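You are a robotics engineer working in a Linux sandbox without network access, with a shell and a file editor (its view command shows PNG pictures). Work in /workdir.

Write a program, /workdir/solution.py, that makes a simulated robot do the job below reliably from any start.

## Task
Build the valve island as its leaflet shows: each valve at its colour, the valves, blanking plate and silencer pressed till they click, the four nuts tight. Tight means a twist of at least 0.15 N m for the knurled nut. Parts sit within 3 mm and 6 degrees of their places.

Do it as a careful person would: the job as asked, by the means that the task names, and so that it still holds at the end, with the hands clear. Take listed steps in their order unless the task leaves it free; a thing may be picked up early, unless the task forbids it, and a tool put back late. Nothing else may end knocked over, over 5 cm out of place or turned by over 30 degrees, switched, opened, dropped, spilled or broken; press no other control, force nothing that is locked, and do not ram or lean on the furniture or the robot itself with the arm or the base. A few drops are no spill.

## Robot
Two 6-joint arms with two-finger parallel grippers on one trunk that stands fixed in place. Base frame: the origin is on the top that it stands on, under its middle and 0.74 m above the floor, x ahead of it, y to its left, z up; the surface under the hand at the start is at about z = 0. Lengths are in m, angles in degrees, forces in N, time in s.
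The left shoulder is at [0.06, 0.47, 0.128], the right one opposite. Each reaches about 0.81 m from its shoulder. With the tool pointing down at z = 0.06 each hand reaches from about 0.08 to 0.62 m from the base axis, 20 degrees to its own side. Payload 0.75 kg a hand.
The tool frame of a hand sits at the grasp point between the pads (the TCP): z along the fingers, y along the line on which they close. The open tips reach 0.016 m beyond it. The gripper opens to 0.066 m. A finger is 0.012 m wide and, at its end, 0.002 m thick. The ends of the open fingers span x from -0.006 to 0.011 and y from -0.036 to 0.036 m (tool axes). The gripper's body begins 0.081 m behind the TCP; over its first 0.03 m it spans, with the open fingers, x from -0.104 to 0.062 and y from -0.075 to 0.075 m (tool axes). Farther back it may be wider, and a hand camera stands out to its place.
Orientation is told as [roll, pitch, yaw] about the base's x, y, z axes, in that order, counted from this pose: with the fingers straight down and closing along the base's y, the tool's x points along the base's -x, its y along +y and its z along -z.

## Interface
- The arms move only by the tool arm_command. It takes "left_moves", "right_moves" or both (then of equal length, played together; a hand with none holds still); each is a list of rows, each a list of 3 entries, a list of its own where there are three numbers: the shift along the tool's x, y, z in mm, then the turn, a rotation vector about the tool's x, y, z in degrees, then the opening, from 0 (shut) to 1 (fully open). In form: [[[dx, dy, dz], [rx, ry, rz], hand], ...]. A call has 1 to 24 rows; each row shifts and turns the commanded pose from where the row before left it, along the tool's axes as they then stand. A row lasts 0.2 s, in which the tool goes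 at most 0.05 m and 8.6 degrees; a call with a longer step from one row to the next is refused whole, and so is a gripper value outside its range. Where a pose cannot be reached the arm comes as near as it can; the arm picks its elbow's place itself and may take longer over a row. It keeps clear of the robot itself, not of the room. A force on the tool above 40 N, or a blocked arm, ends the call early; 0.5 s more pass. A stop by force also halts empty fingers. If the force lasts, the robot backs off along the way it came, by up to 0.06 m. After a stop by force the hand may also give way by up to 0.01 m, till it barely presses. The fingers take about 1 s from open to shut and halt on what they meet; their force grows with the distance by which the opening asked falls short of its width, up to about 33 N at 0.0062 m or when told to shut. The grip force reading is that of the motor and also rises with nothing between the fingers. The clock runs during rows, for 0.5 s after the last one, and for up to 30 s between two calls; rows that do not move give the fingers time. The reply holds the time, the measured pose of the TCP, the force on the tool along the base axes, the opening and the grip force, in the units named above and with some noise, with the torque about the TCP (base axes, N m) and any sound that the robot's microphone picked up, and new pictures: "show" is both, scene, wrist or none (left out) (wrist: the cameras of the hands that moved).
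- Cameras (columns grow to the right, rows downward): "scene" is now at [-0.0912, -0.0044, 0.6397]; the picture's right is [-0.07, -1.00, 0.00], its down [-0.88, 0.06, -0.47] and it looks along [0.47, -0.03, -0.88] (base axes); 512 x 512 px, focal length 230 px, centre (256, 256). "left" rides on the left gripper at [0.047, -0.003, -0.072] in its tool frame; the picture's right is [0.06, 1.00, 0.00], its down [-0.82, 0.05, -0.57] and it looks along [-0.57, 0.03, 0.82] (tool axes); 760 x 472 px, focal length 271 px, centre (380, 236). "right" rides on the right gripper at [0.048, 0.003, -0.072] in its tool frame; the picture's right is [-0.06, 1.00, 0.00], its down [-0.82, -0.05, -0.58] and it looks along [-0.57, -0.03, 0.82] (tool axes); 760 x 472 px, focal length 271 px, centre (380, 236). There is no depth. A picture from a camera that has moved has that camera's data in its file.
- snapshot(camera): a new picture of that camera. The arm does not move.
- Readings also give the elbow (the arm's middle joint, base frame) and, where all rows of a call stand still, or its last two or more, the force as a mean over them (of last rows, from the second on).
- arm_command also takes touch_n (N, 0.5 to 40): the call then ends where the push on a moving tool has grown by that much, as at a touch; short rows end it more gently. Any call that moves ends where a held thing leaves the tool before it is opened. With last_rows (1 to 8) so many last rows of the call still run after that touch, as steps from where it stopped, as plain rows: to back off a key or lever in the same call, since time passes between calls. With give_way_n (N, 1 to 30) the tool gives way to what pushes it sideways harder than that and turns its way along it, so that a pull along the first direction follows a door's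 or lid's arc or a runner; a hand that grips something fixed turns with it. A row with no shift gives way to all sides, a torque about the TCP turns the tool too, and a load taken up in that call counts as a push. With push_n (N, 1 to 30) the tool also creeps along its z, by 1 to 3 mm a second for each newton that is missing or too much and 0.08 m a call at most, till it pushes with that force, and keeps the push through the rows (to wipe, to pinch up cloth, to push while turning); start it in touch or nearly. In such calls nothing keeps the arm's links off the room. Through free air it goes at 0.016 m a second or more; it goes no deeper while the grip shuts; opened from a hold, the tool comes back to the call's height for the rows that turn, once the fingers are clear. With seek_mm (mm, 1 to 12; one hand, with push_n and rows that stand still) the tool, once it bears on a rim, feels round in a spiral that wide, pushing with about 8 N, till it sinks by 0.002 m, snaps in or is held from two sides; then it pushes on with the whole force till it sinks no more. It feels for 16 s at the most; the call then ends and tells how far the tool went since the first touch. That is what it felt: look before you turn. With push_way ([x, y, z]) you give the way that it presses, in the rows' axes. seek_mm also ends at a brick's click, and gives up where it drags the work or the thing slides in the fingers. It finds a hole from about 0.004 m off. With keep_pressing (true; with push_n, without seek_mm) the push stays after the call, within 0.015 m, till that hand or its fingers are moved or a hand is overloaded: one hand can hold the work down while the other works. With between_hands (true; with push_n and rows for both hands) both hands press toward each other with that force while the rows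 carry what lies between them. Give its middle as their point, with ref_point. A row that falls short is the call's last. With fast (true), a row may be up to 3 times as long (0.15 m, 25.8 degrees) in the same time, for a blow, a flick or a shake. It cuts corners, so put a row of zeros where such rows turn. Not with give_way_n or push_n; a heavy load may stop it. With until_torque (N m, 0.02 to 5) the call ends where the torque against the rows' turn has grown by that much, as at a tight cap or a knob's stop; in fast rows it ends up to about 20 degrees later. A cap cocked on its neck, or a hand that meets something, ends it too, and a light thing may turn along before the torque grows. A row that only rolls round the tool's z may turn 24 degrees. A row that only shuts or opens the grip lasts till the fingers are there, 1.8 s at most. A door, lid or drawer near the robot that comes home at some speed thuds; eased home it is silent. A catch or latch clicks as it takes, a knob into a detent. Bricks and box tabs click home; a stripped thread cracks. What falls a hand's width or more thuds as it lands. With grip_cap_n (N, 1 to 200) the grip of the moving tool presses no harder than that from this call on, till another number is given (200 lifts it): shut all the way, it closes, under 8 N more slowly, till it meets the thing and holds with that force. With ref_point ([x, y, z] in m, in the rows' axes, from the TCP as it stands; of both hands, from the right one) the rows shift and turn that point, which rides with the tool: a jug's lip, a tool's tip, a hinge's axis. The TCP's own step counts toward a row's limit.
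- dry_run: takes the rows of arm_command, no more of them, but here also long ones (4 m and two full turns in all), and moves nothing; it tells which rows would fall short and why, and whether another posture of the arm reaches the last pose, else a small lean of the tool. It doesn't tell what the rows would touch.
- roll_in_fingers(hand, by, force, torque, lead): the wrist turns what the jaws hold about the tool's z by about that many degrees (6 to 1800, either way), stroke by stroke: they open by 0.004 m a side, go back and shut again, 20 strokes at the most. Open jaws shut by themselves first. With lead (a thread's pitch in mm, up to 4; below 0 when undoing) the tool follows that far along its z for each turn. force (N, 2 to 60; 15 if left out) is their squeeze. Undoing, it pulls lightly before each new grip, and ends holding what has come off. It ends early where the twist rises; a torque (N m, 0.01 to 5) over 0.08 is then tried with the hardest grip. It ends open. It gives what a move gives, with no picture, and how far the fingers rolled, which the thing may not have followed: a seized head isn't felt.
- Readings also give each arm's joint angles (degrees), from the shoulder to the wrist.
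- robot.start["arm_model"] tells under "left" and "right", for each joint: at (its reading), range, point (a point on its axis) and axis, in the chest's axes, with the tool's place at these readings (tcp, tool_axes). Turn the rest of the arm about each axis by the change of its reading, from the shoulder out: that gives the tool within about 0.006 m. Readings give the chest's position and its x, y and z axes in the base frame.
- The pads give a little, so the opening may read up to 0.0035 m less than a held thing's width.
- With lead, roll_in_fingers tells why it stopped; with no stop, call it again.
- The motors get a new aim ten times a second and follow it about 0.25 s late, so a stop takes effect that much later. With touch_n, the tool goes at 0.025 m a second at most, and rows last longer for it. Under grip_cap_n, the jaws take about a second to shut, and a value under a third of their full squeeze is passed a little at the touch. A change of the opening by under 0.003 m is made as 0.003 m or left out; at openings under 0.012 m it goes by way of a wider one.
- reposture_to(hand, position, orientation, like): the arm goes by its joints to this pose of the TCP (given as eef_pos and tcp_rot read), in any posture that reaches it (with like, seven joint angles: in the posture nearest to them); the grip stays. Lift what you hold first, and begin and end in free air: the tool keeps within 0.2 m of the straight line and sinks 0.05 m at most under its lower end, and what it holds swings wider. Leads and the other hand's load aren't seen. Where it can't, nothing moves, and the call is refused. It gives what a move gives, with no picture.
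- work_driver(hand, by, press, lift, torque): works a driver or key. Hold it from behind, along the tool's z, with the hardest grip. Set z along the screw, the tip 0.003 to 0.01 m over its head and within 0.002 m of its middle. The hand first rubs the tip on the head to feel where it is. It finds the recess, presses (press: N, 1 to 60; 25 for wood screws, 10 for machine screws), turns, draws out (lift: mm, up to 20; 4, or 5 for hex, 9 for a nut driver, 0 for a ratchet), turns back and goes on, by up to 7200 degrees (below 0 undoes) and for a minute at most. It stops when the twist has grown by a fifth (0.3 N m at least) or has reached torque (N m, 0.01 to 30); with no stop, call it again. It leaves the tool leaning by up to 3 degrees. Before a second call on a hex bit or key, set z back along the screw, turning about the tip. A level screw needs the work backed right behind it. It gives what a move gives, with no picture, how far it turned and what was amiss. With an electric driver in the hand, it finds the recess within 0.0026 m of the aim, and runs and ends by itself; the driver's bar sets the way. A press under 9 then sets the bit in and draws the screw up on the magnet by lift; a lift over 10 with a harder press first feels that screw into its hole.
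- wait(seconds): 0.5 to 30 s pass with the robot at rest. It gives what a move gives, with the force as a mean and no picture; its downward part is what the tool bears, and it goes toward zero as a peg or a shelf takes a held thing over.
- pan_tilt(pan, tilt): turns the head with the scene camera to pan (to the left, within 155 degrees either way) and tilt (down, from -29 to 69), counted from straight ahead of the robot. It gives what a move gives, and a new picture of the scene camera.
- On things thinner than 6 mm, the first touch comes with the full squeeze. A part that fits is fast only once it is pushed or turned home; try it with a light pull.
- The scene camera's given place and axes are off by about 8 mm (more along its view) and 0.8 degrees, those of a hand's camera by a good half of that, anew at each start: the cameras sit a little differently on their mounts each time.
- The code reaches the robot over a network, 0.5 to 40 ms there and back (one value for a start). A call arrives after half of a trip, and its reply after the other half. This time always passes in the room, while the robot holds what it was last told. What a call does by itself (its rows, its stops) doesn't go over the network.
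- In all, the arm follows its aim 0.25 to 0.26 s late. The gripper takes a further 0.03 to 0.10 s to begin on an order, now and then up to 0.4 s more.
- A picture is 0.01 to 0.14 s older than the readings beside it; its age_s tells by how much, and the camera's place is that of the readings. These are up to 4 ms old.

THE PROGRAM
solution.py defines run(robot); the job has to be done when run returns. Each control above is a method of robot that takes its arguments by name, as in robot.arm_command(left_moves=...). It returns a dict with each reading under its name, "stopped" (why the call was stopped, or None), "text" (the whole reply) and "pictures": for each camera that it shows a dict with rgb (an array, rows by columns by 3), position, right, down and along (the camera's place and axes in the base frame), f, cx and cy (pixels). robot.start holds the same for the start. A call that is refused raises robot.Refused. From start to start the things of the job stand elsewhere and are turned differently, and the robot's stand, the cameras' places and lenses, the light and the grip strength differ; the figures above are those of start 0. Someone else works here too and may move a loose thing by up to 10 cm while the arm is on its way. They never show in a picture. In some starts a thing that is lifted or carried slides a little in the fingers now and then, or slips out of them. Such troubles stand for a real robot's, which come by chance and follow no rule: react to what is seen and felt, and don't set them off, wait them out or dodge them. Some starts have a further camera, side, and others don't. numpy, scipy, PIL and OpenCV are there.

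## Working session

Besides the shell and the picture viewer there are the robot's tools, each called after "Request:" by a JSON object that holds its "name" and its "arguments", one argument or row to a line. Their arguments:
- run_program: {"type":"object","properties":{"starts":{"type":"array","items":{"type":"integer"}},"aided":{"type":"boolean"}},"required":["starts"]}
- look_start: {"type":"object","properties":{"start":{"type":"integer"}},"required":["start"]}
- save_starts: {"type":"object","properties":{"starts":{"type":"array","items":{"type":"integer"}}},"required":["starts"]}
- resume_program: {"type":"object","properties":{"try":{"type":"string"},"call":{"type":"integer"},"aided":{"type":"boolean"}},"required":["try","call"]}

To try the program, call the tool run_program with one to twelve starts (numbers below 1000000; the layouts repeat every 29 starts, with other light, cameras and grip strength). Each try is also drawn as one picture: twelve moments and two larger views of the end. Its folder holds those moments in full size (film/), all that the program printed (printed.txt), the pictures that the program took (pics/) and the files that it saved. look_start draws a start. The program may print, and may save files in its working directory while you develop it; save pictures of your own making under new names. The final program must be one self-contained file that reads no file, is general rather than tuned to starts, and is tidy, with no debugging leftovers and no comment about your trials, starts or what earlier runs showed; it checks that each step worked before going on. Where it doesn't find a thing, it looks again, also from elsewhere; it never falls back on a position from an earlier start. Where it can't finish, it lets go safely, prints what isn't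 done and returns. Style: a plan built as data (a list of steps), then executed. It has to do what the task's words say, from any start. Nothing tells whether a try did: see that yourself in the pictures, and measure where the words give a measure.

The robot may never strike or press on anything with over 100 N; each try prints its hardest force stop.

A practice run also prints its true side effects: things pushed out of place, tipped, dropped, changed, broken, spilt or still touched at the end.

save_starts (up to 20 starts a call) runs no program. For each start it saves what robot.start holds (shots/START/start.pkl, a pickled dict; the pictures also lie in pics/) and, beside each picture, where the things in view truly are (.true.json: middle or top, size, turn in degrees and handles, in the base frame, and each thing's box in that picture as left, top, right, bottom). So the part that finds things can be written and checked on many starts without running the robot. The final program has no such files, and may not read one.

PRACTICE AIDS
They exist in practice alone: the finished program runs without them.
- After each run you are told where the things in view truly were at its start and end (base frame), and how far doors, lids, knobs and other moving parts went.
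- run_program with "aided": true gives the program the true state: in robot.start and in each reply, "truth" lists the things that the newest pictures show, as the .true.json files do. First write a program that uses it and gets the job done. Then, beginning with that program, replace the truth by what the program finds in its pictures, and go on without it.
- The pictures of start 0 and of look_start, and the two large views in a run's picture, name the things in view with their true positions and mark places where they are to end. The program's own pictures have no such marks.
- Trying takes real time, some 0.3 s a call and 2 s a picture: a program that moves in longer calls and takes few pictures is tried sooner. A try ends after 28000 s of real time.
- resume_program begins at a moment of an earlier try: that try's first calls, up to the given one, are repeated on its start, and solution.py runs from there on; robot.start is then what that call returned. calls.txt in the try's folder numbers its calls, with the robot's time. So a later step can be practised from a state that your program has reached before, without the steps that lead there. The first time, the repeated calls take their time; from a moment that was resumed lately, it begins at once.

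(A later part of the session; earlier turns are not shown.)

Request:
{"name": "run_program", "arguments": {
  "starts": [91,92,93,94,95,96,97,98]
}}

```text
start 91: the program ran to its end; ended at 1813 s after 1138 calls; force stops 1, the hardest at 44 N; side effects: none; picture: runs/058_start91/film.png
truly, at the start (base frame, m): valve manifold middle [0.317, -0.107, 0.025], turned 97.0 degrees; solenoid coil middle [0.422, -0.141, 0.014], turned -167.0 degrees; solenoid coil middle [0.438, -0.484, 0.014], turned 53.0 degrees; solenoid coil middle [0.191, -0.337, 0.014], turned -52.0 degrees; solenoid coil middle [0.25, -0.444, 0.014], turned -111.0 degrees; red valve middle [0.273, 0.262, 0.015], turned 26.0 degrees; knurled nut middle [0.245, 0.122, 0.007], turned 143.0 degrees; green valve middle [0.124, 0.081, 0.015], turned -44.0 degrees; knurled nut middle [0.235, 0.177, 0.007], turned 92.0 degrees; yellow valve middle [0.199, 0.366, 0.015], turned -54.0 degrees; knurled nut middle [0.374, 0.208, 0.007], turned 71.0 degrees; blue valve middle [0.158, 0.221, 0.015], turned -177.0 degrees; knurled nut middle [0.484, 0.379, 0.007], turned -106.0 degrees; silencer middle [0.435, -0.342, 0.009], turned -16.0 degrees; blanking plate middle [0.28, -0.336, 0.01], turned -11.0 degrees; valve island leaflet middle [0.622, -0.079, 0.133], turned -80.0 degrees
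truly, at the end (base frame, m): valve manifold middle [0.317, -0.107, 0.025], turned 97.0 degrees; solenoid coil middle [0.307, -0.214, 0.08], turned 96.0 degrees; solenoid coil middle [0.289, -0.072, 0.08], turned 97.0 degrees; solenoid coil middle [0.301, -0.166, 0.08], turned 97.0 degrees; solenoid coil middle [0.295, -0.119, 0.08], turned 97.0 degrees; red valve middle [0.327, -0.212, 0.07], turned 97.0 degrees; knurled nut middle [0.313, -0.213, 0.101], turned -134.0 degrees; green valve middle [0.321, -0.164, 0.07], turned 97.0 degrees; knurled nut middle [0.307, -0.166, 0.101], turned -165.0 degrees; yellow valve middle [0.315, -0.116, 0.07], turned 97.0 degrees; knurled nut middle [0.301, -0.118, 0.101], turned 168.0 degrees; blue valve middle [0.309, -0.069, 0.07], turned 97.0 degrees; knurled nut middle [0.295, -0.07, 0.101], turned 59.0 degrees; silencer middle [0.289, 0.027, 0.063], turned -128.0 degrees; blanking plate middle [0.303, -0.021, 0.044], turned 97.0 degrees; silencer holder middle [0.38, -0.405, 0.009], turned -90.0 degrees
green valve: the left arm is at the end of its reach

start 92: the program ran to its end; ended at 1711 s after 1130 calls; force stops 0; side effects: none; picture: runs/058_start92/film.png
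truly, at the start (base frame, m): valve manifold middle [0.299, -0.015, 0.025], turned -137.0 degrees; solenoid coil middle [0.316, -0.243, 0.014], turned -173.0 degrees; solenoid coil middle [0.275, -0.322, 0.014], turned 83.0 degrees; solenoid coil middle [0.091, -0.237, 0.014], turned -39.0 degrees; solenoid coil middle [0.218, -0.267, 0.014], turned 169.0 degrees; red valve middle [0.199, 0.374, 0.015], turned -48.0 degrees; knurled nut middle [0.425, 0.181, 0.007], turned 154.0 degrees; green valve middle [0.164, 0.238, 0.015], turned 89.0 degrees; knurled nut middle [0.473, 0.261, 0.007], turned 153.0 degrees; yellow valve middle [0.33, 0.415, 0.015], turned 136.0 degrees; knurled nut middle [0.565, 0.34, 0.007], turned 45.0 degrees; blue valve middle [0.293, 0.212, 0.015], turned 17.0 degrees; knurled nut middle [0.432, 0.46, 0.007], turned -140.0 degrees; silencer middle [0.275, -0.426, 0.009], turned 118.0 degrees; blanking plate middle [0.42, -0.198, 0.01], turned 114.0 degrees; valve island leaflet middle [0.628, 0.005, 0.133], turned -83.0 degrees
truly, at the end (base frame, m): valve manifold middle [0.298, -0.014, 0.025], turned -138.0 degrees; solenoid coil middle [0.356, 0.008, 0.08], turned -140.0 degrees; solenoid coil middle [0.285, -0.058, 0.08], turned -138.0 degrees; solenoid coil middle [0.392, 0.04, 0.08], turned -138.0 degrees; solenoid coil middle [0.32, -0.025, 0.08], turned -137.0 degrees; red valve middle [0.378, 0.054, 0.07], turned -138.0 degrees; knurled nut middle [0.317, -0.021, 0.101], turned -14.0 degrees; green valve middle [0.343, 0.022, 0.07], turned -138.0 degrees; knurled nut middle [0.352, 0.012, 0.101], turned 52.0 degrees; yellow valve middle [0.307, -0.01, 0.07], turned -138.0 degrees; knurled nut middle [0.281, -0.053,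 0.101], turned -86.0 degrees; blue valve middle [0.272, -0.043, 0.07], turned -137.0 degrees; knurled nut middle [0.388, 0.044, 0.101], turned 120.0 degrees; silencer middle [0.205, -0.115, 0.063], turned -48.0 degrees; blanking plate middle [0.236, -0.075, 0.044], turned -138.0 degrees; silencer holder middle [0.38, -0.305, 0.009], turned -90.0 degrees
red coil: there is no room to come near
green coil: the right arm was stopped in row 5 (right hand): the held thing left the tool; the commanded pose is now the measured one

start 93: the program ran to its end; ended at 1740 s after 1176 calls; force stops 0; side effects: none; picture: runs/058_start93/film.png
truly, at the start (base frame, m): valve manifold middle [0.374, 0.029, 0.025], turned -96.0 degrees; solenoid coil middle [0.211, -0.034, 0.014], turned -95.0 degrees; solenoid coil middle [0.131, -0.158, 0.014], turned -66.0 degrees; solenoid coil middle [0.158, -0.3, 0.014], turned 180.0 degrees; solenoid coil middle [0.464, -0.312, 0.014], turned -156.0 degrees; red valve middle [0.289, 0.348, 0.036], turned -90.0 degrees; knurled nut middle [0.514, 0.213, 0.007], turned -92.0 degrees; green valve middle [0.197, 0.083, 0.015], turned -78.0 degrees; knurled nut middle [0.233, 0.291, 0.007], turned -4.0 degrees; yellow valve middle [0.242, 0.438, 0.015], turned 2.0 degrees; knurled nut middle [0.452, 0.413, 0.007], turned -75.0 degrees; blue valve middle [0.137, 0.294, 0.015], turned -65.0 degrees; knurled nut middle [0.421, 0.517, 0.007], turned 134.0 degrees; silencer middle [0.23, -0.334, 0.009], turned -84.0 degrees; blanking plate middle [0.209, -0.199, 0.01], turned -132.0 degrees; valve island leaflet middle [0.586, -0.039, 0.133], turned -82.0 degrees
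truly, at the end (base frame, m): valve manifold middle [0.373, 0.027, 0.025], turned -96.0 degrees; solenoid coil middle [0.408, 0.129, 0.08], turned -95.0 degrees; solenoid coil middle [0.403, 0.082, 0.08], turned -96.0 degrees; solenoid coil middle [0.392, -0.013, 0.08], turned -95.0 degrees; solenoid coil middle [0.397, 0.034, 0.08], turned -97.0 degrees; red valve middle [0.388, 0.132, 0.07], turned -96.0 degrees; knurled nut middle [0.386, -0.013, 0.101], turned -15.0 degrees; green valve middle [0.383, 0.084, 0.07], turned -97.0 degrees; knurled nut middle [0.391, 0.035, 0.101], turned -99.0 degrees; yellow valve middle [0.377, 0.036, 0.07], turned -96.0 degrees; knurled nut middle [0.396, 0.082, 0.101], turned -155.0 degrees; blue valve middle [0.372, -0.012, 0.07], turned -96.0 degrees; knurled nut middle [0.402, 0.13, 0.101], turned 52.0 degrees; silencer middle [0.369, -0.11, 0.063], turned 119.0 degrees; blanking plate middle [0.367, -0.059, 0.044], turned -96.0 degrees; silencer holder middle [0.38, -0.305, 0.009], turned -90.0 degrees

start 94: the program ran to its end; ended at 2127 s after 1358 calls; force stops 0; side effects: none; picture: runs/058_start94/film.png
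truly, at the start (base frame, m): valve manifold middle [0.3, -0.118, 0.025], turned -86.0 degrees; solenoid coil middle [0.162, -0.151, 0.014], turned -62.0 degrees; solenoid coil middle [0.417, -0.137, 0.014], turned 5.0 degrees; solenoid coil middle [0.205, -0.461, 0.014], turned 37.0 degrees; solenoid coil middle [0.426, -0.505, 0.014], turned 90.0 degrees; red valve middle [0.363, 0.307, 0.015], turned -94.0 degrees; knurled nut middle [0.45, 0.219, 0.007], turned 160.0 degrees; green valve middle [0.137, 0.093, 0.015], turned -51.0 degrees; knurled nut middle [0.377, 0.191, 0.007], turned -112.0 degrees; yellow valve middle [0.096, 0.189, 0.015], turned 50.0 degrees; knurled nut middle [0.484, 0.317, 0.007], turned -112.0 degrees; blue valve middle [0.291, 0.162, 0.015], turned 124.0 degrees; knurled nut middle [0.367, 0.465, 0.007], turned -67.0 degrees; silencer middle [0.32, -0.415, 0.009], turned -121.0 degrees; blanking plate middle [0.202, -0.33, 0.01], turned 83.0 degrees; valve island leaflet middle [0.587, -0.127, 0.133], turned -79.0 degrees
truly, at the end (base frame, m): valve manifold middle [0.3, -0.118, 0.025], turned -86.0 degrees; solenoid coil middle [0.322, -0.107, 0.08], turned -88.0 degrees; solenoid coil middle [0.314, -0.01, 0.08], turned -86.0 degrees; solenoid coil middle [0.326, -0.155, 0.08], turned -91.0 degrees; solenoid coil middle [0.319, -0.058, 0.08], turned -86.0 degrees; red valve middle [0.295, -0.012, 0.07], turned -86.0 degrees; knurled nut middle [0.316, -0.107, 0.101], turned 92.0 degrees; green valve middle [0.299, -0.06, 0.07], turned -85.0 degrees; knurled nut middle [0.313, -0.059, 0.101], turned -169.0 degrees; yellow valve middle [0.302, -0.108, 0.07], turned -86.0 degrees; knurled nut middle [0.309, -0.011, 0.101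], turned 170.0 degrees; blue valve middle [0.306, -0.156, 0.07], turned -86.0 degrees; knurled nut middle [0.32, -0.155, 0.101], turned -167.0 degrees; silencer middle [0.321, -0.253, 0.063], turned 159.0 degrees; blanking plate middle [0.309, -0.204, 0.044], turned -86.0 degrees; silencer holder middle [0.38, -0.405, 0.009], turned -90.0 degrees
silencer: the silencer can't be made out in the fingers

start 95: the program ran to its end; ended at 1745 s after 1114 calls; force stops 0; side effects: none; picture: runs/058_start95/film.png
truly, at the start (base frame, m): valve manifold middle [0.33, -0.133, 0.025], turned -63.0 degrees; solenoid coil middle [0.252, -0.442, 0.014], turned -119.0 degrees; solenoid coil middle [0.182, -0.272, 0.014], turned -178.0 degrees; solenoid coil middle [0.251, -0.357, 0.014], turned 179.0 degrees; solenoid coil middle [0.184, -0.547, 0.014], turned -29.0 degrees; red valve middle [0.164, 0.258, 0.015], turned -155.0 degrees; knurled nut middle [0.411, 0.143, 0.007], turned 60.0 degrees; green valve middle [0.167, 0.138, 0.015], turned -16.0 degrees; knurled nut middle [0.384, 0.214, 0.007], turned -101.0 degrees; yellow valve middle [0.275, 0.341, 0.015], turned 148.0 degrees; knurled nut middle [0.52, 0.267, 0.007], turned -123.0 degrees; blue valve middle [0.295, 0.228, 0.015], turned 175.0 degrees; knurled nut middle [0.45, 0.281, 0.007], turned -103.0 degrees; silencer middle [0.41, -0.473, 0.009], turned -65.0 degrees; blanking plate middle [0.514, -0.366, 0.01], turned 8.0 degrees; valve island leaflet middle [0.604, -0.048, 0.133], turned -95.0 degrees
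truly, at the end (base frame, m): valve manifold middle [0.33, -0.133, 0.025], turned -63.0 degrees; solenoid coil middle [0.346, -0.114, 0.08], turned -64.0 degrees; solenoid coil middle [0.303, -0.028, 0.08], turned -63.0 degrees; solenoid coil middle [0.325, -0.071, 0.08], turned -64.0 degrees; solenoid coil middle [0.367, -0.157, 0.08], turned -64.0 degrees; red valve middle [0.285, -0.037, 0.07], turned -64.0 degrees; knurled nut middle [0.341, -0.117, 0.101], turned 4.0 degrees; green valve middle [0.307, -0.08, 0.07], turned -64.0 degrees; knurled nut middle [0.362, -0.16, 0.101], turned -84.0 degrees; yellow valve middle [0.328, -0.123, 0.07], turned -63.0 degrees; knurled nut middle [0.319, -0.074, 0.101], turned 15.0 degrees; blue valve middle [0.35, -0.166, 0.07], turned -64.0 degrees; knurled nut middle [0.298, -0.031, 0.101], turned -154.0 degrees; silencer middle [0.401, -0.25, 0.063], turned 167.0 degrees; blanking plate middle [0.372, -0.209, 0.044], turned -63.0 degrees; silencer holder middle [0.38, -0.405, 0.009], turned -90.0 degrees

start 96: the program ran to its end; ended at 1706 s after 1157 calls; force stops 1, the hardest at 42 N; side effects: none; picture: runs/058_start96/film.png
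truly, at the start (base frame, m): valve manifold middle [0.338, -0.117, 0.025], turned 93.0 degrees; solenoid coil middle [0.096, -0.306, 0.014], turned 87.0 degrees; solenoid coil middle [0.324, -0.512, 0.014], turned -151.0 degrees; solenoid coil middle [0.211, -0.572, 0.014], turned -53.0 degrees; solenoid coil middle [0.204, -0.284, 0.014], turned -129.0 degrees; red valve middle [0.336, 0.281, 0.036], turned -116.0 degrees; knurled nut middle [0.402, 0.146, 0.007], turned -10.0 degrees; green valve middle [0.218, 0.153, 0.015], turned 96.0 degrees; knurled nut middle [0.309, 0.126, 0.007], turned -2.0 degrees; yellow valve middle [0.281, 0.421, 0.015], turned -122.0 degrees; knurled nut middle [0.46, 0.327, 0.007], turned 71.0 degrees; blue valve middle [0.322, 0.208, 0.015], turned -68.0 degrees; knurled nut middle [0.534, 0.391, 0.007], turned -178.0 degrees; silencer middle [0.274, -0.434, 0.009], turned -30.0 degrees; blanking plate middle [0.418, -0.33, 0.01], turned -176.0 degrees; valve island leaflet middle [0.621, -0.03, 0.133], turned -100.0 degrees
truly, at the end (base frame, m): valve manifold middle [0.338, -0.117, 0.025], turned 93.0 degrees; solenoid coil middle [0.313, -0.079, 0.08], turned 93.0 degrees; solenoid coil middle [0.318, -0.175, 0.08], turned 93.0 degrees; solenoid coil middle [0.315, -0.127, 0.08], turned 95.0 degrees; solenoid coil middle [0.321, -0.223, 0.08], turned 92.0 degrees; red valve middle [0.341, -0.222, 0.07], turned 93.0 degrees; knurled nut middle [0.325, -0.175, 0.101], turned 90.0 degrees; green valve middle [0.338, -0.174, 0.07], turned 93.0 degrees; knurled nut middle [0.327, -0.223, 0.101], turned 110.0 degrees; yellow valve middle [0.336, -0.127, 0.07], turned 93.0 degrees; knurled nut middle [0.322, -0.127, 0.101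], turned 179.0 degrees; blue valve middle [0.333, -0.079, 0.07], turned 93.0 degrees; knurled nut middle [0.319, -0.079, 0.101], turned -40.0 degrees; silencer middle [0.319, 0.019, 0.063], turned -179.0 degrees; blanking plate middle [0.33, -0.031, 0.044], turned 93.0 degrees; silencer holder middle [0.38, -0.405, 0.009], turned -90.0 degrees

start 97: the program ran to its end; ended at 1675 s after 1096 calls; force stops 0; side effects: none; picture: runs/058_start97/film.png
truly, at the start (base frame, m): valve manifold middle [0.305, -0.044, 0.025], turned -87.0 degrees; solenoid coil middle [0.404, -0.146, 0.014], turned 128.0 degrees; solenoid coil middle [0.194, -0.001, 0.014], turned 55.0 degrees; solenoid coil middle [0.166, -0.067, 0.014], turned -33.0 degrees; solenoid coil middle [0.455, -0.415, 0.014], turned -87.0 degrees; red valve middle [0.151, 0.301, 0.015], turned 142.0 degrees; knurled nut middle [0.319, 0.163, 0.007], turned -93.0 degrees; green valve middle [0.193, 0.184, 0.015], turned -130.0 degrees; knurled nut middle [0.353, 0.226, 0.007], turned -69.0 degrees; yellow valve middle [0.256, 0.479, 0.015], turned 137.0 degrees; knurled nut middle [0.433, 0.344, 0.007], turned 97.0 degrees; blue valve middle [0.284, 0.271, 0.015], turned 44.0 degrees; knurled nut middle [0.498, 0.423, 0.007], turned -57.0 degrees; silencer middle [0.287, -0.46, 0.009], turned -170.0 degrees; blanking plate middle [0.423, -0.247, 0.01], turned -11.0 degrees; silencer holder middle [0.38, -0.355, 0.009], turned -90.0 degrees
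truly, at the end (base frame, m): valve manifold middle [0.304, -0.044, 0.025], turned -87.0 degrees; solenoid coil middle [0.325, 0.014, 0.08], turned -87.0 degrees; solenoid coil middle [0.323, 0.062, 0.08], turned -89.0 degrees; solenoid coil middle [0.327, -0.034, 0.08], turned -88.0 degrees; solenoid coil middle [0.329, -0.081, 0.08], turned -88.0 degrees; red valve middle [0.303, 0.061, 0.07], turned -87.0 degrees; knurled nut middle [0.317, 0.062, 0.101], turned -165.0 degrees; green valve middle [0.305, 0.014, 0.07], turned -87.0 degrees; knurled nut middle [0.323, -0.082, 0.101], turned 104.0 degrees; yellow valve middle [0.307, -0.034, 0.07], turned -87.0 degrees; knurled nut middle [0.321, -0.034, 0.101], turned -12.0 degrees; blue valve middle [0.309, -0.082, 0.07], turned -88.0 degrees; knurled nut middle [0.319, 0.014, 0.101], turned -138.0 degrees; silencer middle [0.321, -0.18, 0.063], turned 127.0 degrees; blanking plate middle [0.312, -0.131, 0.044], turned -87.0 degrees; silencer holder middle [0.38, -0.355, 0.009], turned -90.0 degrees

start 98: the program ran to its end; ended at 1677 s after 1074 calls; force stops 0; side effects: none; picture: runs/058_start98/film.png
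truly, at the start (base frame, m): valve manifold middle [0.228, -0.113, 0.025], turned 89.0 degrees; solenoid coil middle [0.393, -0.204, 0.014], turned -62.0 degrees; solenoid coil middle [0.406, -0.288, 0.014], turned 70.0 degrees; solenoid coil middle [0.248, -0.317, 0.014], turned -179.0 degrees; solenoid coil middle [0.494, -0.475, 0.014], turned 95.0 degrees; red valve middle [0.131, 0.244, 0.015], turned -138.0 degrees; knurled nut middle [0.448, 0.004, 0.007], turned 161.0 degrees; green valve middle [0.257, 0.133, 0.015], turned 115.0 degrees; knurled nut middle [0.336, 0.199, 0.007], turned 63.0 degrees; yellow valve middle [0.223, 0.354, 0.015], turned 80.0 degrees; knurled nut middle [0.363, 0.295, 0.007], turned -1.0 degrees; blue valve middle [0.37, 0.11, 0.036], turned -104.0 degrees; knurled nut middle [0.285, 0.437, 0.007], turned 136.0 degrees; silencer middle [0.348, -0.289, 0.009], turned 108.0 degrees; blanking plate middle [0.455, -0.39, 0.01], turned -55.0 degrees; valve island leaflet middle [0.585, -0.047, 0.133], turned -90.0 degrees
truly, at the end (base frame, m): valve manifold middle [0.228, -0.112, 0.025], turned 89.0 degrees; solenoid coil middle [0.204, -0.218, 0.08], turned 90.0 degrees; solenoid coil middle [0.205, -0.073, 0.08], turned 89.0 degrees; solenoid coil middle [0.204, -0.17, 0.08], turned 89.0 degrees; solenoid coil middle [0.205, -0.122, 0.08], turned 89.0 degrees; red valve middle [0.224, -0.218, 0.07], turned 89.0 degrees; knurled nut middle [0.21, -0.218, 0.101], turned -31.0 degrees; green valve middle [0.224, -0.17, 0.07], turned 89.0 degrees; knurled nut middle [0.21, -0.17, 0.101], turned 167.0 degrees; yellow valve middle [0.225, -0.122, 0.07], turned 89.0 degrees; knurled nut middle [0.211, -0.074, 0.101], turned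 20.0 degrees; blue valve middle [0.225, -0.074, 0.07], turned 90.0 degrees; knurled nut middle [0.211, -0.122, 0.101], turned 165.0 degrees; silencer middle [0.219, 0.024, 0.063], turned -155.0 degrees; blanking plate middle [0.226, -0.026, 0.044], turned 89.0 degrees; silencer holder middle [0.38, -0.405, 0.009], turned -90.0 degrees
```

```bash
cd /workdir && ls && cat show.sh && ls runs | tail -20 && wc -l src/*.py
```

```text
__pycache__
base.py
build.sh
cands0.pkl
cands1.pkl
closeviews.pkl
dev.py
e1.py
feat.pkl
final_053.py
final_try.py
from.sh
full.sh
good.pkl
isl.py
island.py
kin.py
last.py
mast.pkl
metro.pkl
mkset.py
mont.py
o1.txt
o2.txt
pics
plan.py
plot.py
pres0.pkl
pres1.pkl
refine.py
runs
set.pkl
shots
show.sh
sight.pkl
solution.py
src
src_043
src_044
src_046
src_052
src_058
start0
strip.py
sub.py
t1.py
t10.py
t11.py
t12.py
t13.py
t14.py
t15.py
t16.py
t17.py
t18.py
t19.py
t2.py
t20.py
t21.py
t22.py
t23.py
t24.py
t25.py
t26.py
t27.py
t28.py
t29.py
t3.py
t30.py
t31.py
t32.py
t33.py
t34.py
t35.py
t36.py
t37.py
t38.py
t4.py
t40.py
t41.py
t42.py
t43.py
t44.py
t45.py
t46.py
t47.py
t48.py
t49.py
t5.py
t50.py
t51.py
t52.py
t53.py
t54.py
t55.py
t56.py
t57.py
t58.py
t59.py
t6.py
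t60.py
t61.py
t62.py
t63.py
t64.py
t65.py
t66.py
t67.py
t68.py
t69.py
t7.py
t70.py
t71.py
t72.py
t73.py
t74.py
t75.py
t76.py
t77.py
t78.py
t79.py
t8.py
t80.py
t81.py
t82.py
t83.py
t84.py
t85.py
t86.py
t87.py
t88.py
t89.py
t9.py
t90.out
t90.py
t91.py
t92.py
t93.py
t94.py
t95.py
t96.py
v
wide.pkl
wide0.pkl
# usage: show.sh RUN [from pattern] [lines]
python3 - "$@" <<'P'
import sys,re
run=sys.argv[1]; pat=sys.argv[2] if len(sys.argv)>2 else ''; n=int(sys.argv[3]) if len(sys.argv)>3 else 10**6
out=[]; view=''; on=not pat
for l in open(f'/workdir/runs/{run}/out.txt'):
    l=l.rstrip()
    if l.startswith('#view'): view='#'+l.split()[1]+' '; continue
    if pat and pat in l: on=True
    if not on or re.match(r'\s+miss|\s+sank|\s+lowered|gauge|   push',l): continue
    l=re.sub(r'np.float\d+','',l); l=re.sub(r' +',' ',l).replace('time_s: ','').replace('; the commanded pose is now the measured one','').replace(' (the readings are from after the stop)','')
    l=re.sub(r'(-?\d+\.\d\d*)(?=[ \],])',lambda m:m.group(1),l).replace('[ ','[').replace(' ]',']')
    l=re.sub(r'\[([-\d. ]+)\]',lambda m:'['+' '.join(('%.1f'%float(x)).replace('-0.0','0').replace('.0','') for x in m.group(1).split())+']',l)
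    if re.match(r' (held|island|slid|rel)',l) and out and re.match(r'#',out[-1]) and not view: out[-1]+=l; continue
    if l.startswith(' stroke') and out and out[-1].startswith(' strokes'): out[-1]+=' '+'/'.join(l.split()[1:3]); continue
    if l.startswith(' stroke'): l=' strokes '+'/'.join(l.split()[1:3])
    out.append((view+l.strip() if view else l)[:230]); view=''
print('\n'.join(out[:n]))
P
053_start84
054_start78
055_start78
056_start79
056_start81
056_start85
056_start86
056_start87
056_start88
056_start89
056_start90
057_start86
058_start91
058_start92
058_start93
058_start94
058_start95
058_start96
058_start97
058_start98
   137 src/a_geometry.py
   219 src/b_shapes.py
   349 src/c_vision.py
   254 src/d_arm.py
    97 src/e_room.py
   298 src/f_cell.py
   153 src/g_grips.py
   212 src/h_work.py
   360 src/i_mount.py
    61 src/j_run.py
    25 src/z_log.py
  2165 total
```

```bash
cd /workdir && cat src/i_mount.py
```

```text
# ---------------------------------------------------------------- mounting

# Where the fingertips press on a part that has not clicked yet, and how far apart they are for that.
PRESS_POINTS = {**{kind: ((0, 8, 31.5), 16) for kind in VALVES},
                "blanking plate": ((0, 0, 19.5), 14), "silencer": ((0, 0, 53.5), 0)}
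PITCH, FREE_TURNS = 1.25, 5.5  # of the stems' thread, and how far a nut is sure to run on it before it bears
TIGHT, SNUG = 0.35, 0.22  # the twist in N m to which a nut is done up, and the one that will do if the fingers slip
COIL_PLAY = 12  # how far a coil can turn either way on its valve
NUT_GRIP, NUT_OPENING = 20.5, 39.0  # the tool's height over the foot of a nut that it turns, and the gap between grips


def next_shift(misses):
    """Where beside its seat, as that is seen, a part is likeliest to go on after it did not at these places."""
    shifts = lattice(3.6, 0.4, X, Y)
    tried = sum(3 * np.exp(-(norm(shifts - miss) / 1.1) ** 2) for miss in misses)
    return shifts[np.argmin((norm(shifts) / 1.8) ** 2 + tried)]


class Builder(Fitter):
    """Puts the parts on the manifold and makes them fast."""

    def __init__(self, robot):
        super().__init__(robot)
        self.done, self.turns = [], {}
        self.head_turns = [(0, 60), (-10, 54), (10, 66)]

    def mount(self, step):
        if step not in self.mounted:
            self.put_on(step)
        step.finish(self, step)

    def look_at_island(self, view):
        """The island's pose as a hand's picture shows it."""
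        shape = self.island.shape
        carried = [Body(self.held.body.shape, self.holder.tool @ self.held.pose)] if self.held else []

        def fitted(where):
            edges = visible_edges(view, Body(shape, where), carried)
            where = sweep(view, where, edges, pose(where[:3, 3]), lattice(7, 0.7, X, Y), Z, (-1, -0.5, 0, 0.5, 1))
            return fit(view, Body(shape, where), [1, 1, 0.5, 0.1, 0.1, 0.5], (3, 2, 2), carried)

        seen = fitted(self.manifold)
        if seen.quality < 0.4:
            poses = [self.manifold @ turn(Z, yaw) for yaw in range(-8, 9, 2)]
            seen = fitted(search(view, shape, poses, 20, carried, cells=80)[0][1])
            log("   widely")
        log("   island", round(seen.quality, 2), seen.count, six(self.manifold, seen.pose))
        if seen.quality < 0.4:
            raise Trouble("the manifold is no longer where it was")
        if apart(seen.pose, self.manifold, [(-150, 0, TOP), (150, 0, TOP)]) > 2.2:
            self.manifold = level(seen.pose)
        return seen.pose

    def look_at_seat(self, step, like):
        """Measures the held part and its seat in one picture; gives the seat's pose."""
        self.check_grip()
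        view = self.holder.view()
        self.look_at_held(view)
        seat = nearest_equivalent(step.kind, self.look_at_island(view) @ pose(step.seat), like)
        log("   rel", six(seat, self.holder.tool @ self.held.pose))
        return seat

    def offset(self, seat):
        """Where the held part is, counted from its seat."""
        return (inverse(seat) @ self.holder.tool @ self.held.pose)[:3, 3]

    def put_on(self, step):
        """Fetches the part and lets it down onto its seat; a part that clicks gets a first press there."""
        arm = self.fetch(step)
        seats = self.seats(step)
        tools = np.array(seats) @ inverse(self.held.pose)
        cramped = [room_for(arm, tool, self.width + 8, self.bodies()) < 1.5 for tool in tools]
        seat = seats[np.argmin(strain(arm, tools, step.depth + 12) + 50 * np.array(cramped))]
        self.carry(seat, step.depth + 8)
        seat = self.look_at_seat(step, seat)
        arm.glide(seat @ pose(Z * (step.depth + 7)) @ inverse(self.held.pose))
        self.feel_for_seat(step, self.look_at_seat(step, seat))
        self.mounted.append(step)
        self.held, self.turns[step] = None, 0.0
        for force in step.presses:
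            if not arm.clicks:
                arm.press(force)
        self.let_go()

    def feel_for_seat(self, step, seat):
        """Lets the part down, here and there beside the last try, till it goes as deep as it does without force."""
        def deep_enough(offset):
            """Where the part has twice been stopped higher than it could be, the heights are counted from there."""
            rim = sorted([step.depth] * 2 + [stop[2] for stop in stops])[-2]
            return offset[2] < step.rest + 2.2 + min(rim - step.depth, 2.5)

        def is_on():
            return arm.clicks or deep_enough(self.offset(seat))

        arm, stops = self.holder, []
        for each in self.arms:
            each.clicks = 0
        for _ in range(12):
            shift = next_shift([stop * [1, 1, 0] for stop in stops if not deep_enough(stop)])
            arm.alight(seat @ pose(shift + Z * (step.depth + 4)) @ inverse(self.held.pose))
            log("   entry", six(seat, arm.tool @ self.held.pose))
            height = np.inf
            while self.offset(seat)[2] < height - 1.5 and not is_on():
                height = self.offset(seat)[2]
                arm.lower(height - step.rest + 5)
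                log("   down", step.kind, six(seat, arm.tool @ self.held.pose))
                if self.offset(seat)[2] > step.depth - 3.5:
                    break
            if not is_on():
                seat = self.look_at_seat(step, seat)
            if is_on():
                self.check_grip()
                if not arm.clicks and self.offset(seat)[2] < step.rest - 3.5:
                    raise Trouble(f"the {step.kind} goes down too far")
                return
            stops.append(self.offset(seat))
            arm.rise(max(step.depth + 6 - self.offset(seat)[2], 5))
        arm.failures.append(arm.tool)
        raise Trouble(f"the {step.kind} doesn't go onto its seat")

    def sightings(self, step):
        """By how many degrees a part is turned on its seat, in each of up to four pictures that show it there."""
        point, shape = apply(self.manifold, step.seat), SHAPES[step.kind]
        for count in range(4):
            at_hand = not count and norm(self.holder.tool[:3, 3] - point) < 150
            arm = self.holder if at_hand else self.look_from_above(point, self.arms)
            if arm:
                view = arm.view()
                island = self.look_at_island(view)
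                seat, others = island @ pose(step.seat), [self.island_without(step)._replace(pose=island)]
                seen = fit_on_seat(view, Body(shape, seat), others, COIL_PLAY * (step.kind == "coil"))
                score = seen.quality + presence(view, Body(shape, seen.pose), others)
                log("   present", round(seen.quality, 2), round(score, 2), six(seat, seen.pose)[5])
                if score > 1.1:
                    yield heading(seat[:3, :3].T @ seen.pose[:3, 0])

    def check_in_place(self, step):
        if next(self.sightings(step), None) is None:
            self.mounted.remove(step)
            raise Trouble(f"the {step.kind} is not on its seat")

    def is_askew(self, coil, allowed):
        """Whether the first picture of a coil, and then most of them, show it turned by more than is allowed."""
        sightings = self.sightings(coil)
        first = next(sightings, None)
        if first is None:
            self.check_in_place(coil)
        return first is not None and abs(first) > allowed and abs(np.median([first, *sightings])) > allowed

    def square_up(self, coil):
        """Turns a coil into line with its valve by closing the fingers on its sides."""
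        seat, options = self.manifold @ pose(coil.seat), grips("coil")
        ways = ways_to_hold(self.arms, "coil", [seat], self.bodies(), lean=coil.lean)
        keys = [key for key in ways if options[key[1]].steady]
        if not keys:
            raise Trouble("no hand can get at the coil")
        arm, number = min(keys, key=lambda key: ways[key][0])
        tool, self.width = seat @ options[number].pose, options[number].width
        self.come_to(arm, tool, best_opening(arm, tool, self.width, self.bodies()))
        arm.grip(0)
        log("   squared", arm.gap, arm.twist)
        arm.relax()
        self.let_go()

    def align(self, coil):
        for _ in range(3):
            if not self.is_askew(coil, 2.5):
                return
            self.square_up(coil)
        raise Trouble("the coil stays askew")

    def fasten(self, step):
        """Tightens a nut, and does so again if the coil under it has to be put right."""
        coil = next(other for other in self.mounted if other.name == step.after)
        self.screw_tight(step)
        for allowed in (3.5, 4, 5):
            if not self.is_askew(coil, allowed):
                return
            self.ease(step)
            self.square_up(coil)
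            self.screw_tight(step)
        raise Trouble("the coil turns with the nut")

    def come_to(self, arm, tool, opening):
        """Takes the hand down to a pose at the island, after a look from above; gives the island's pose as seen."""
        self.holder = arm
        arm.grip(opening)
        self.hover(arm, tool, [(0, 45), (0, 25)])
        tool = inverse(self.manifold) @ tool
        island = self.look_at_island(arm.view())
        arm.glide(pose(Z * 8) @ island @ tool)
        arm.alight(island @ tool, 0.9)
        return island

    def come_over(self, point, choices, opening):
        """Takes the fingertips down to a point of the island, with one of these arms and yaws, leaning if need be."""
        tips, bodies, ways = apply(self.manifold, point), self.bodies(), []
        for (arm, yaw), lean in itertools.product(choices, (0, 10, 20, 30)):
            axes = tool_axes(yaw, lean, heading(tips - arm.shoulder[:3, 3]))
            tool = pose(tips - axes @ TIPS, axes)
            if np.isfinite(strain(arm, tool)) and room_for(arm, tool, opening, bodies) > 1:
                ways.append((float(strain(arm, tool)), arm, tool))
        if not ways:
            raise Trouble("no hand can get at the part")
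        _, arm, tool = min(ways, key=lambda way: way[0])
        return self.come_to(arm, tool, opening)

    def click_home(self, step):
        """Presses on the part with the fingertips, harder and harder, unless it has clicked already."""
        if any(arm.clicks for arm in self.arms):
            return
        point, opening = PRESS_POINTS[step.kind]
        yaws = [heading(self.manifold[:3, 1]) + flip for flip in (0, 180)]
        tips = np.add(step.seat, point) + Z * (step.rest + 4)
        self.come_over(tips, list(itertools.product(self.arms, yaws)), opening)
        arm = self.holder
        arm.lower(12)
        for force in (25, 33, 41, 48, 55):
            if not arm.clicks:
                arm.press(force)
        arm.rise(45)
        if not arm.clicks:
            self.check_in_place(step)
            raise Trouble(f"the {step.kind} doesn't click")

    def wrist_room(self, arm, place):
        """The longest run of angles of the last joint through which the upright hand can turn at this place."""
        joints, bodies = backward(arm.shoulder, pose(place, FINGERS_DOWN)), self.surroundings()

        def clear(degrees):
            turned = np.r_[joints[:5], math.radians(degrees)]
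            return slack(turned) > 0 and clearance(arm_balls(arm, turned, NUT_OPENING), bodies) > 15

        runs = [list(run) for free, run in itertools.groupby(range(-155, 156, 5), clear) if free]
        return [(degrees, math.degrees(joints[5]) - degrees) for degrees in max(runs, key=len, default=[])]

    def come_to_nut(self, step):
        """Takes an upright hand to a nut; gives the least and the most angle that the last joint can take there."""
        place = apply(self.manifold, step.seat) + Z * (step.rest + NUT_GRIP)
        rooms = {arm: self.wrist_room(arm, place) for arm in self.arms}
        enough = max(14, *(0.6 * len(room) for room in rooms.values()))
        choices = [(arm, yaw) for arm, room in rooms.items() if len(room) > enough for _, yaw in room[2:-2:3]]
        tips = np.add(step.seat, Z * (self.nut_height(step) + NUT_GRIP - TIPS[2]))
        seat, self.width = self.come_over(tips, choices, NUT_OPENING) @ pose(step.seat), SHAPES["nut"].size[0]
        self.holder.glide(self.round_nut(step, seat))
        return rooms[self.holder][0][0], rooms[self.holder][-1][0]

    def round_nut(self, step, seat):
        """The pose of the hand, turned as it is now, in which it grips the nut."""
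        yaw = heading(-self.holder.tool[:3, 0])
        return pose(seat[:3, 3] + Z * (self.nut_height(step) + NUT_GRIP), tool_axes(yaw))

    def grip_nut(self, step, wrist):
        """Turns the open hand over the nut till its last joint has that angle, centres it and grips."""
        arm = self.holder
        arm.rise(5)
        arm.roll(wrist - arm.wrist)
        seat = self.look_at_nut(step)
        arm.alight(self.round_nut(step, seat), 0.5)
        arm.grip(0)
        if not -4 < arm.gap - self.width < 3:
            self.let_go()
            self.check_in_place(step)
            raise Trouble("the fingers don't find the nut")

    def screw_tight(self, step):
        """Runs the nut down stroke by stroke till it is tight, and is seen to be down on the coil."""
        least, most = self.come_to_nut(step)
        arm = self.holder
        for _ in range(12 * 310 // (most - least) + 3):
            self.grip_nut(step, least)
            tight = self.stroke(step, most)
            arm.relax()
            arm.grip(NUT_OPENING)
            if tight:
                arm.rise(5)
                self.look_at_nut(step)
                if self.nut_height(step) < 3:
                    return self.let_go()
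        raise Trouble("the nut turns without getting tight")

    def ease(self, step):
        """Undoes a nut by a part of a turn."""
        least, most = self.come_to_nut(step)
        self.grip_nut(step, most)
        back = min(120, most - least)
        self.holder.roll(-back, pause=2)
        self.turns[step] -= back / 360
        self.holder.relax()
        self.let_go()

    def nut_height(self, step):
        """How far a nut is above its seat, going by the turns that it has had."""
        return max(step.rest - PITCH * self.turns[step], 0)

    def look_at_nut(self, step):
        """The seat's pose, from where the nut shows above it. A nut that has not followed the turns is counted anew."""
        view, shape = self.holder.view(), SHAPES["nut"]
        island = self.look_at_island(view)
        seat, others = island @ pose(step.seat), [self.island_without(step)._replace(pose=island)]
        edges = visible_edges(view, Body(shape, pose(Z * self.nut_height(step)) @ seat), others, faint=True)
        rough = sweep(view, seat, edges, seat, np.arange(-2, 12, 0.5)[:, None] * Z, Z, [0])
        on_stem = fit(view, Body(shape, rough), [0.05, 0.05, 3, 0.1, 0.1, 0.1], (3, 2), others, traced=edges)
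        height = (on_stem.pose - seat)[2, 3]
        if on_stem.quality > 0.4 and height > self.nut_height(step) + 3.5:
            self.turns[step] = max(step.rest - height, 0) / PITCH
        above = pose(Z * self.nut_height(step))
        rough = sweep(view, above @ seat, edges, seat, lattice(3, 0.5, X, Y), Z, [0])
        nut = fit(view, Body(shape, rough), [1.5, 1.5, 0.05, 0.1, 0.1, 0.1], (3, 2), others, traced=edges)
        log("   nut", round(nut.quality, 2), six(above @ seat, nut.pose)[:2], round(height - self.nut_height(step), 1),
            (inverse(self.holder.tool) @ nut.pose)[:3, 3])
        return inverse(above) @ nut.pose

    def stroke(self, step, most):
        """Turns the nut, briskly while it is sure to run free and else in small steps; tells whether it got tight."""
        arm, gap, twists = self.holder, self.holder.gap, [0.0]
        brisk = min(most - arm.wrist, 360 * (FREE_TURNS - self.turns[step]))
        while most - arm.wrist > 10 and arm.gap > max(gap - 1.3, self.width - 4):
            before = arm.wrist
            if brisk > 15:
                arm.roll(brisk, until_torque=0.12)
                brisk = 0
            else:
                arm.roll(14 if twists[-1] < 0.13 else 6, pause=3)
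                twists.append(arm.twist)
            self.turns[step] += (arm.wrist - before) / 360
            log("   stroke", round(self.turns[step], 2), round(arm.twist, 2), arm.tool[:3, 3].round(1), round(arm.gap, 1))
            if twists[-1] > TIGHT or sum(twist > SNUG for twist in twists) > 3:
                return True
        return False

    def prepare(self):
        """Finds the manifold, measures the arms on it and takes stock of the table."""
        view = self.overview()
        self.find_manifold(view)
        self.find_leaflet(view)
        self.measure_arms()
        view = self.overview()
        self.correct_head(view)
        self.find_leaflet(view)
        self.survey(view)

    def start_over(self):
        """Frees the hands and turns the head, to see the table from another side."""
        self.free_hands()
        pan, tilt = self.head_turns[0]
        self.head_turns = self.head_turns[1:] + self.head_turns[:1]
        self.robot.pan_tilt(pan=pan, tilt=tilt)

    def recover(self):
        """Frees the hands after a trouble and takes stock of the table anew."""
        self.free_hands()
        view = self.overview()
        before = self.manifold
        self.find_manifold(view)
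        if apart(before, self.manifold, self.island.shape.corners) < 7:
            self.manifold = before
        self.survey(view)
```

```bash
cd /workdir && sh show.sh 058_start94 "== blue coil" 400 | head -150; grep -n "^==\|^#mark\|#mark" runs/058_start94/out.txt | head -40
```

```text
(no output)
```

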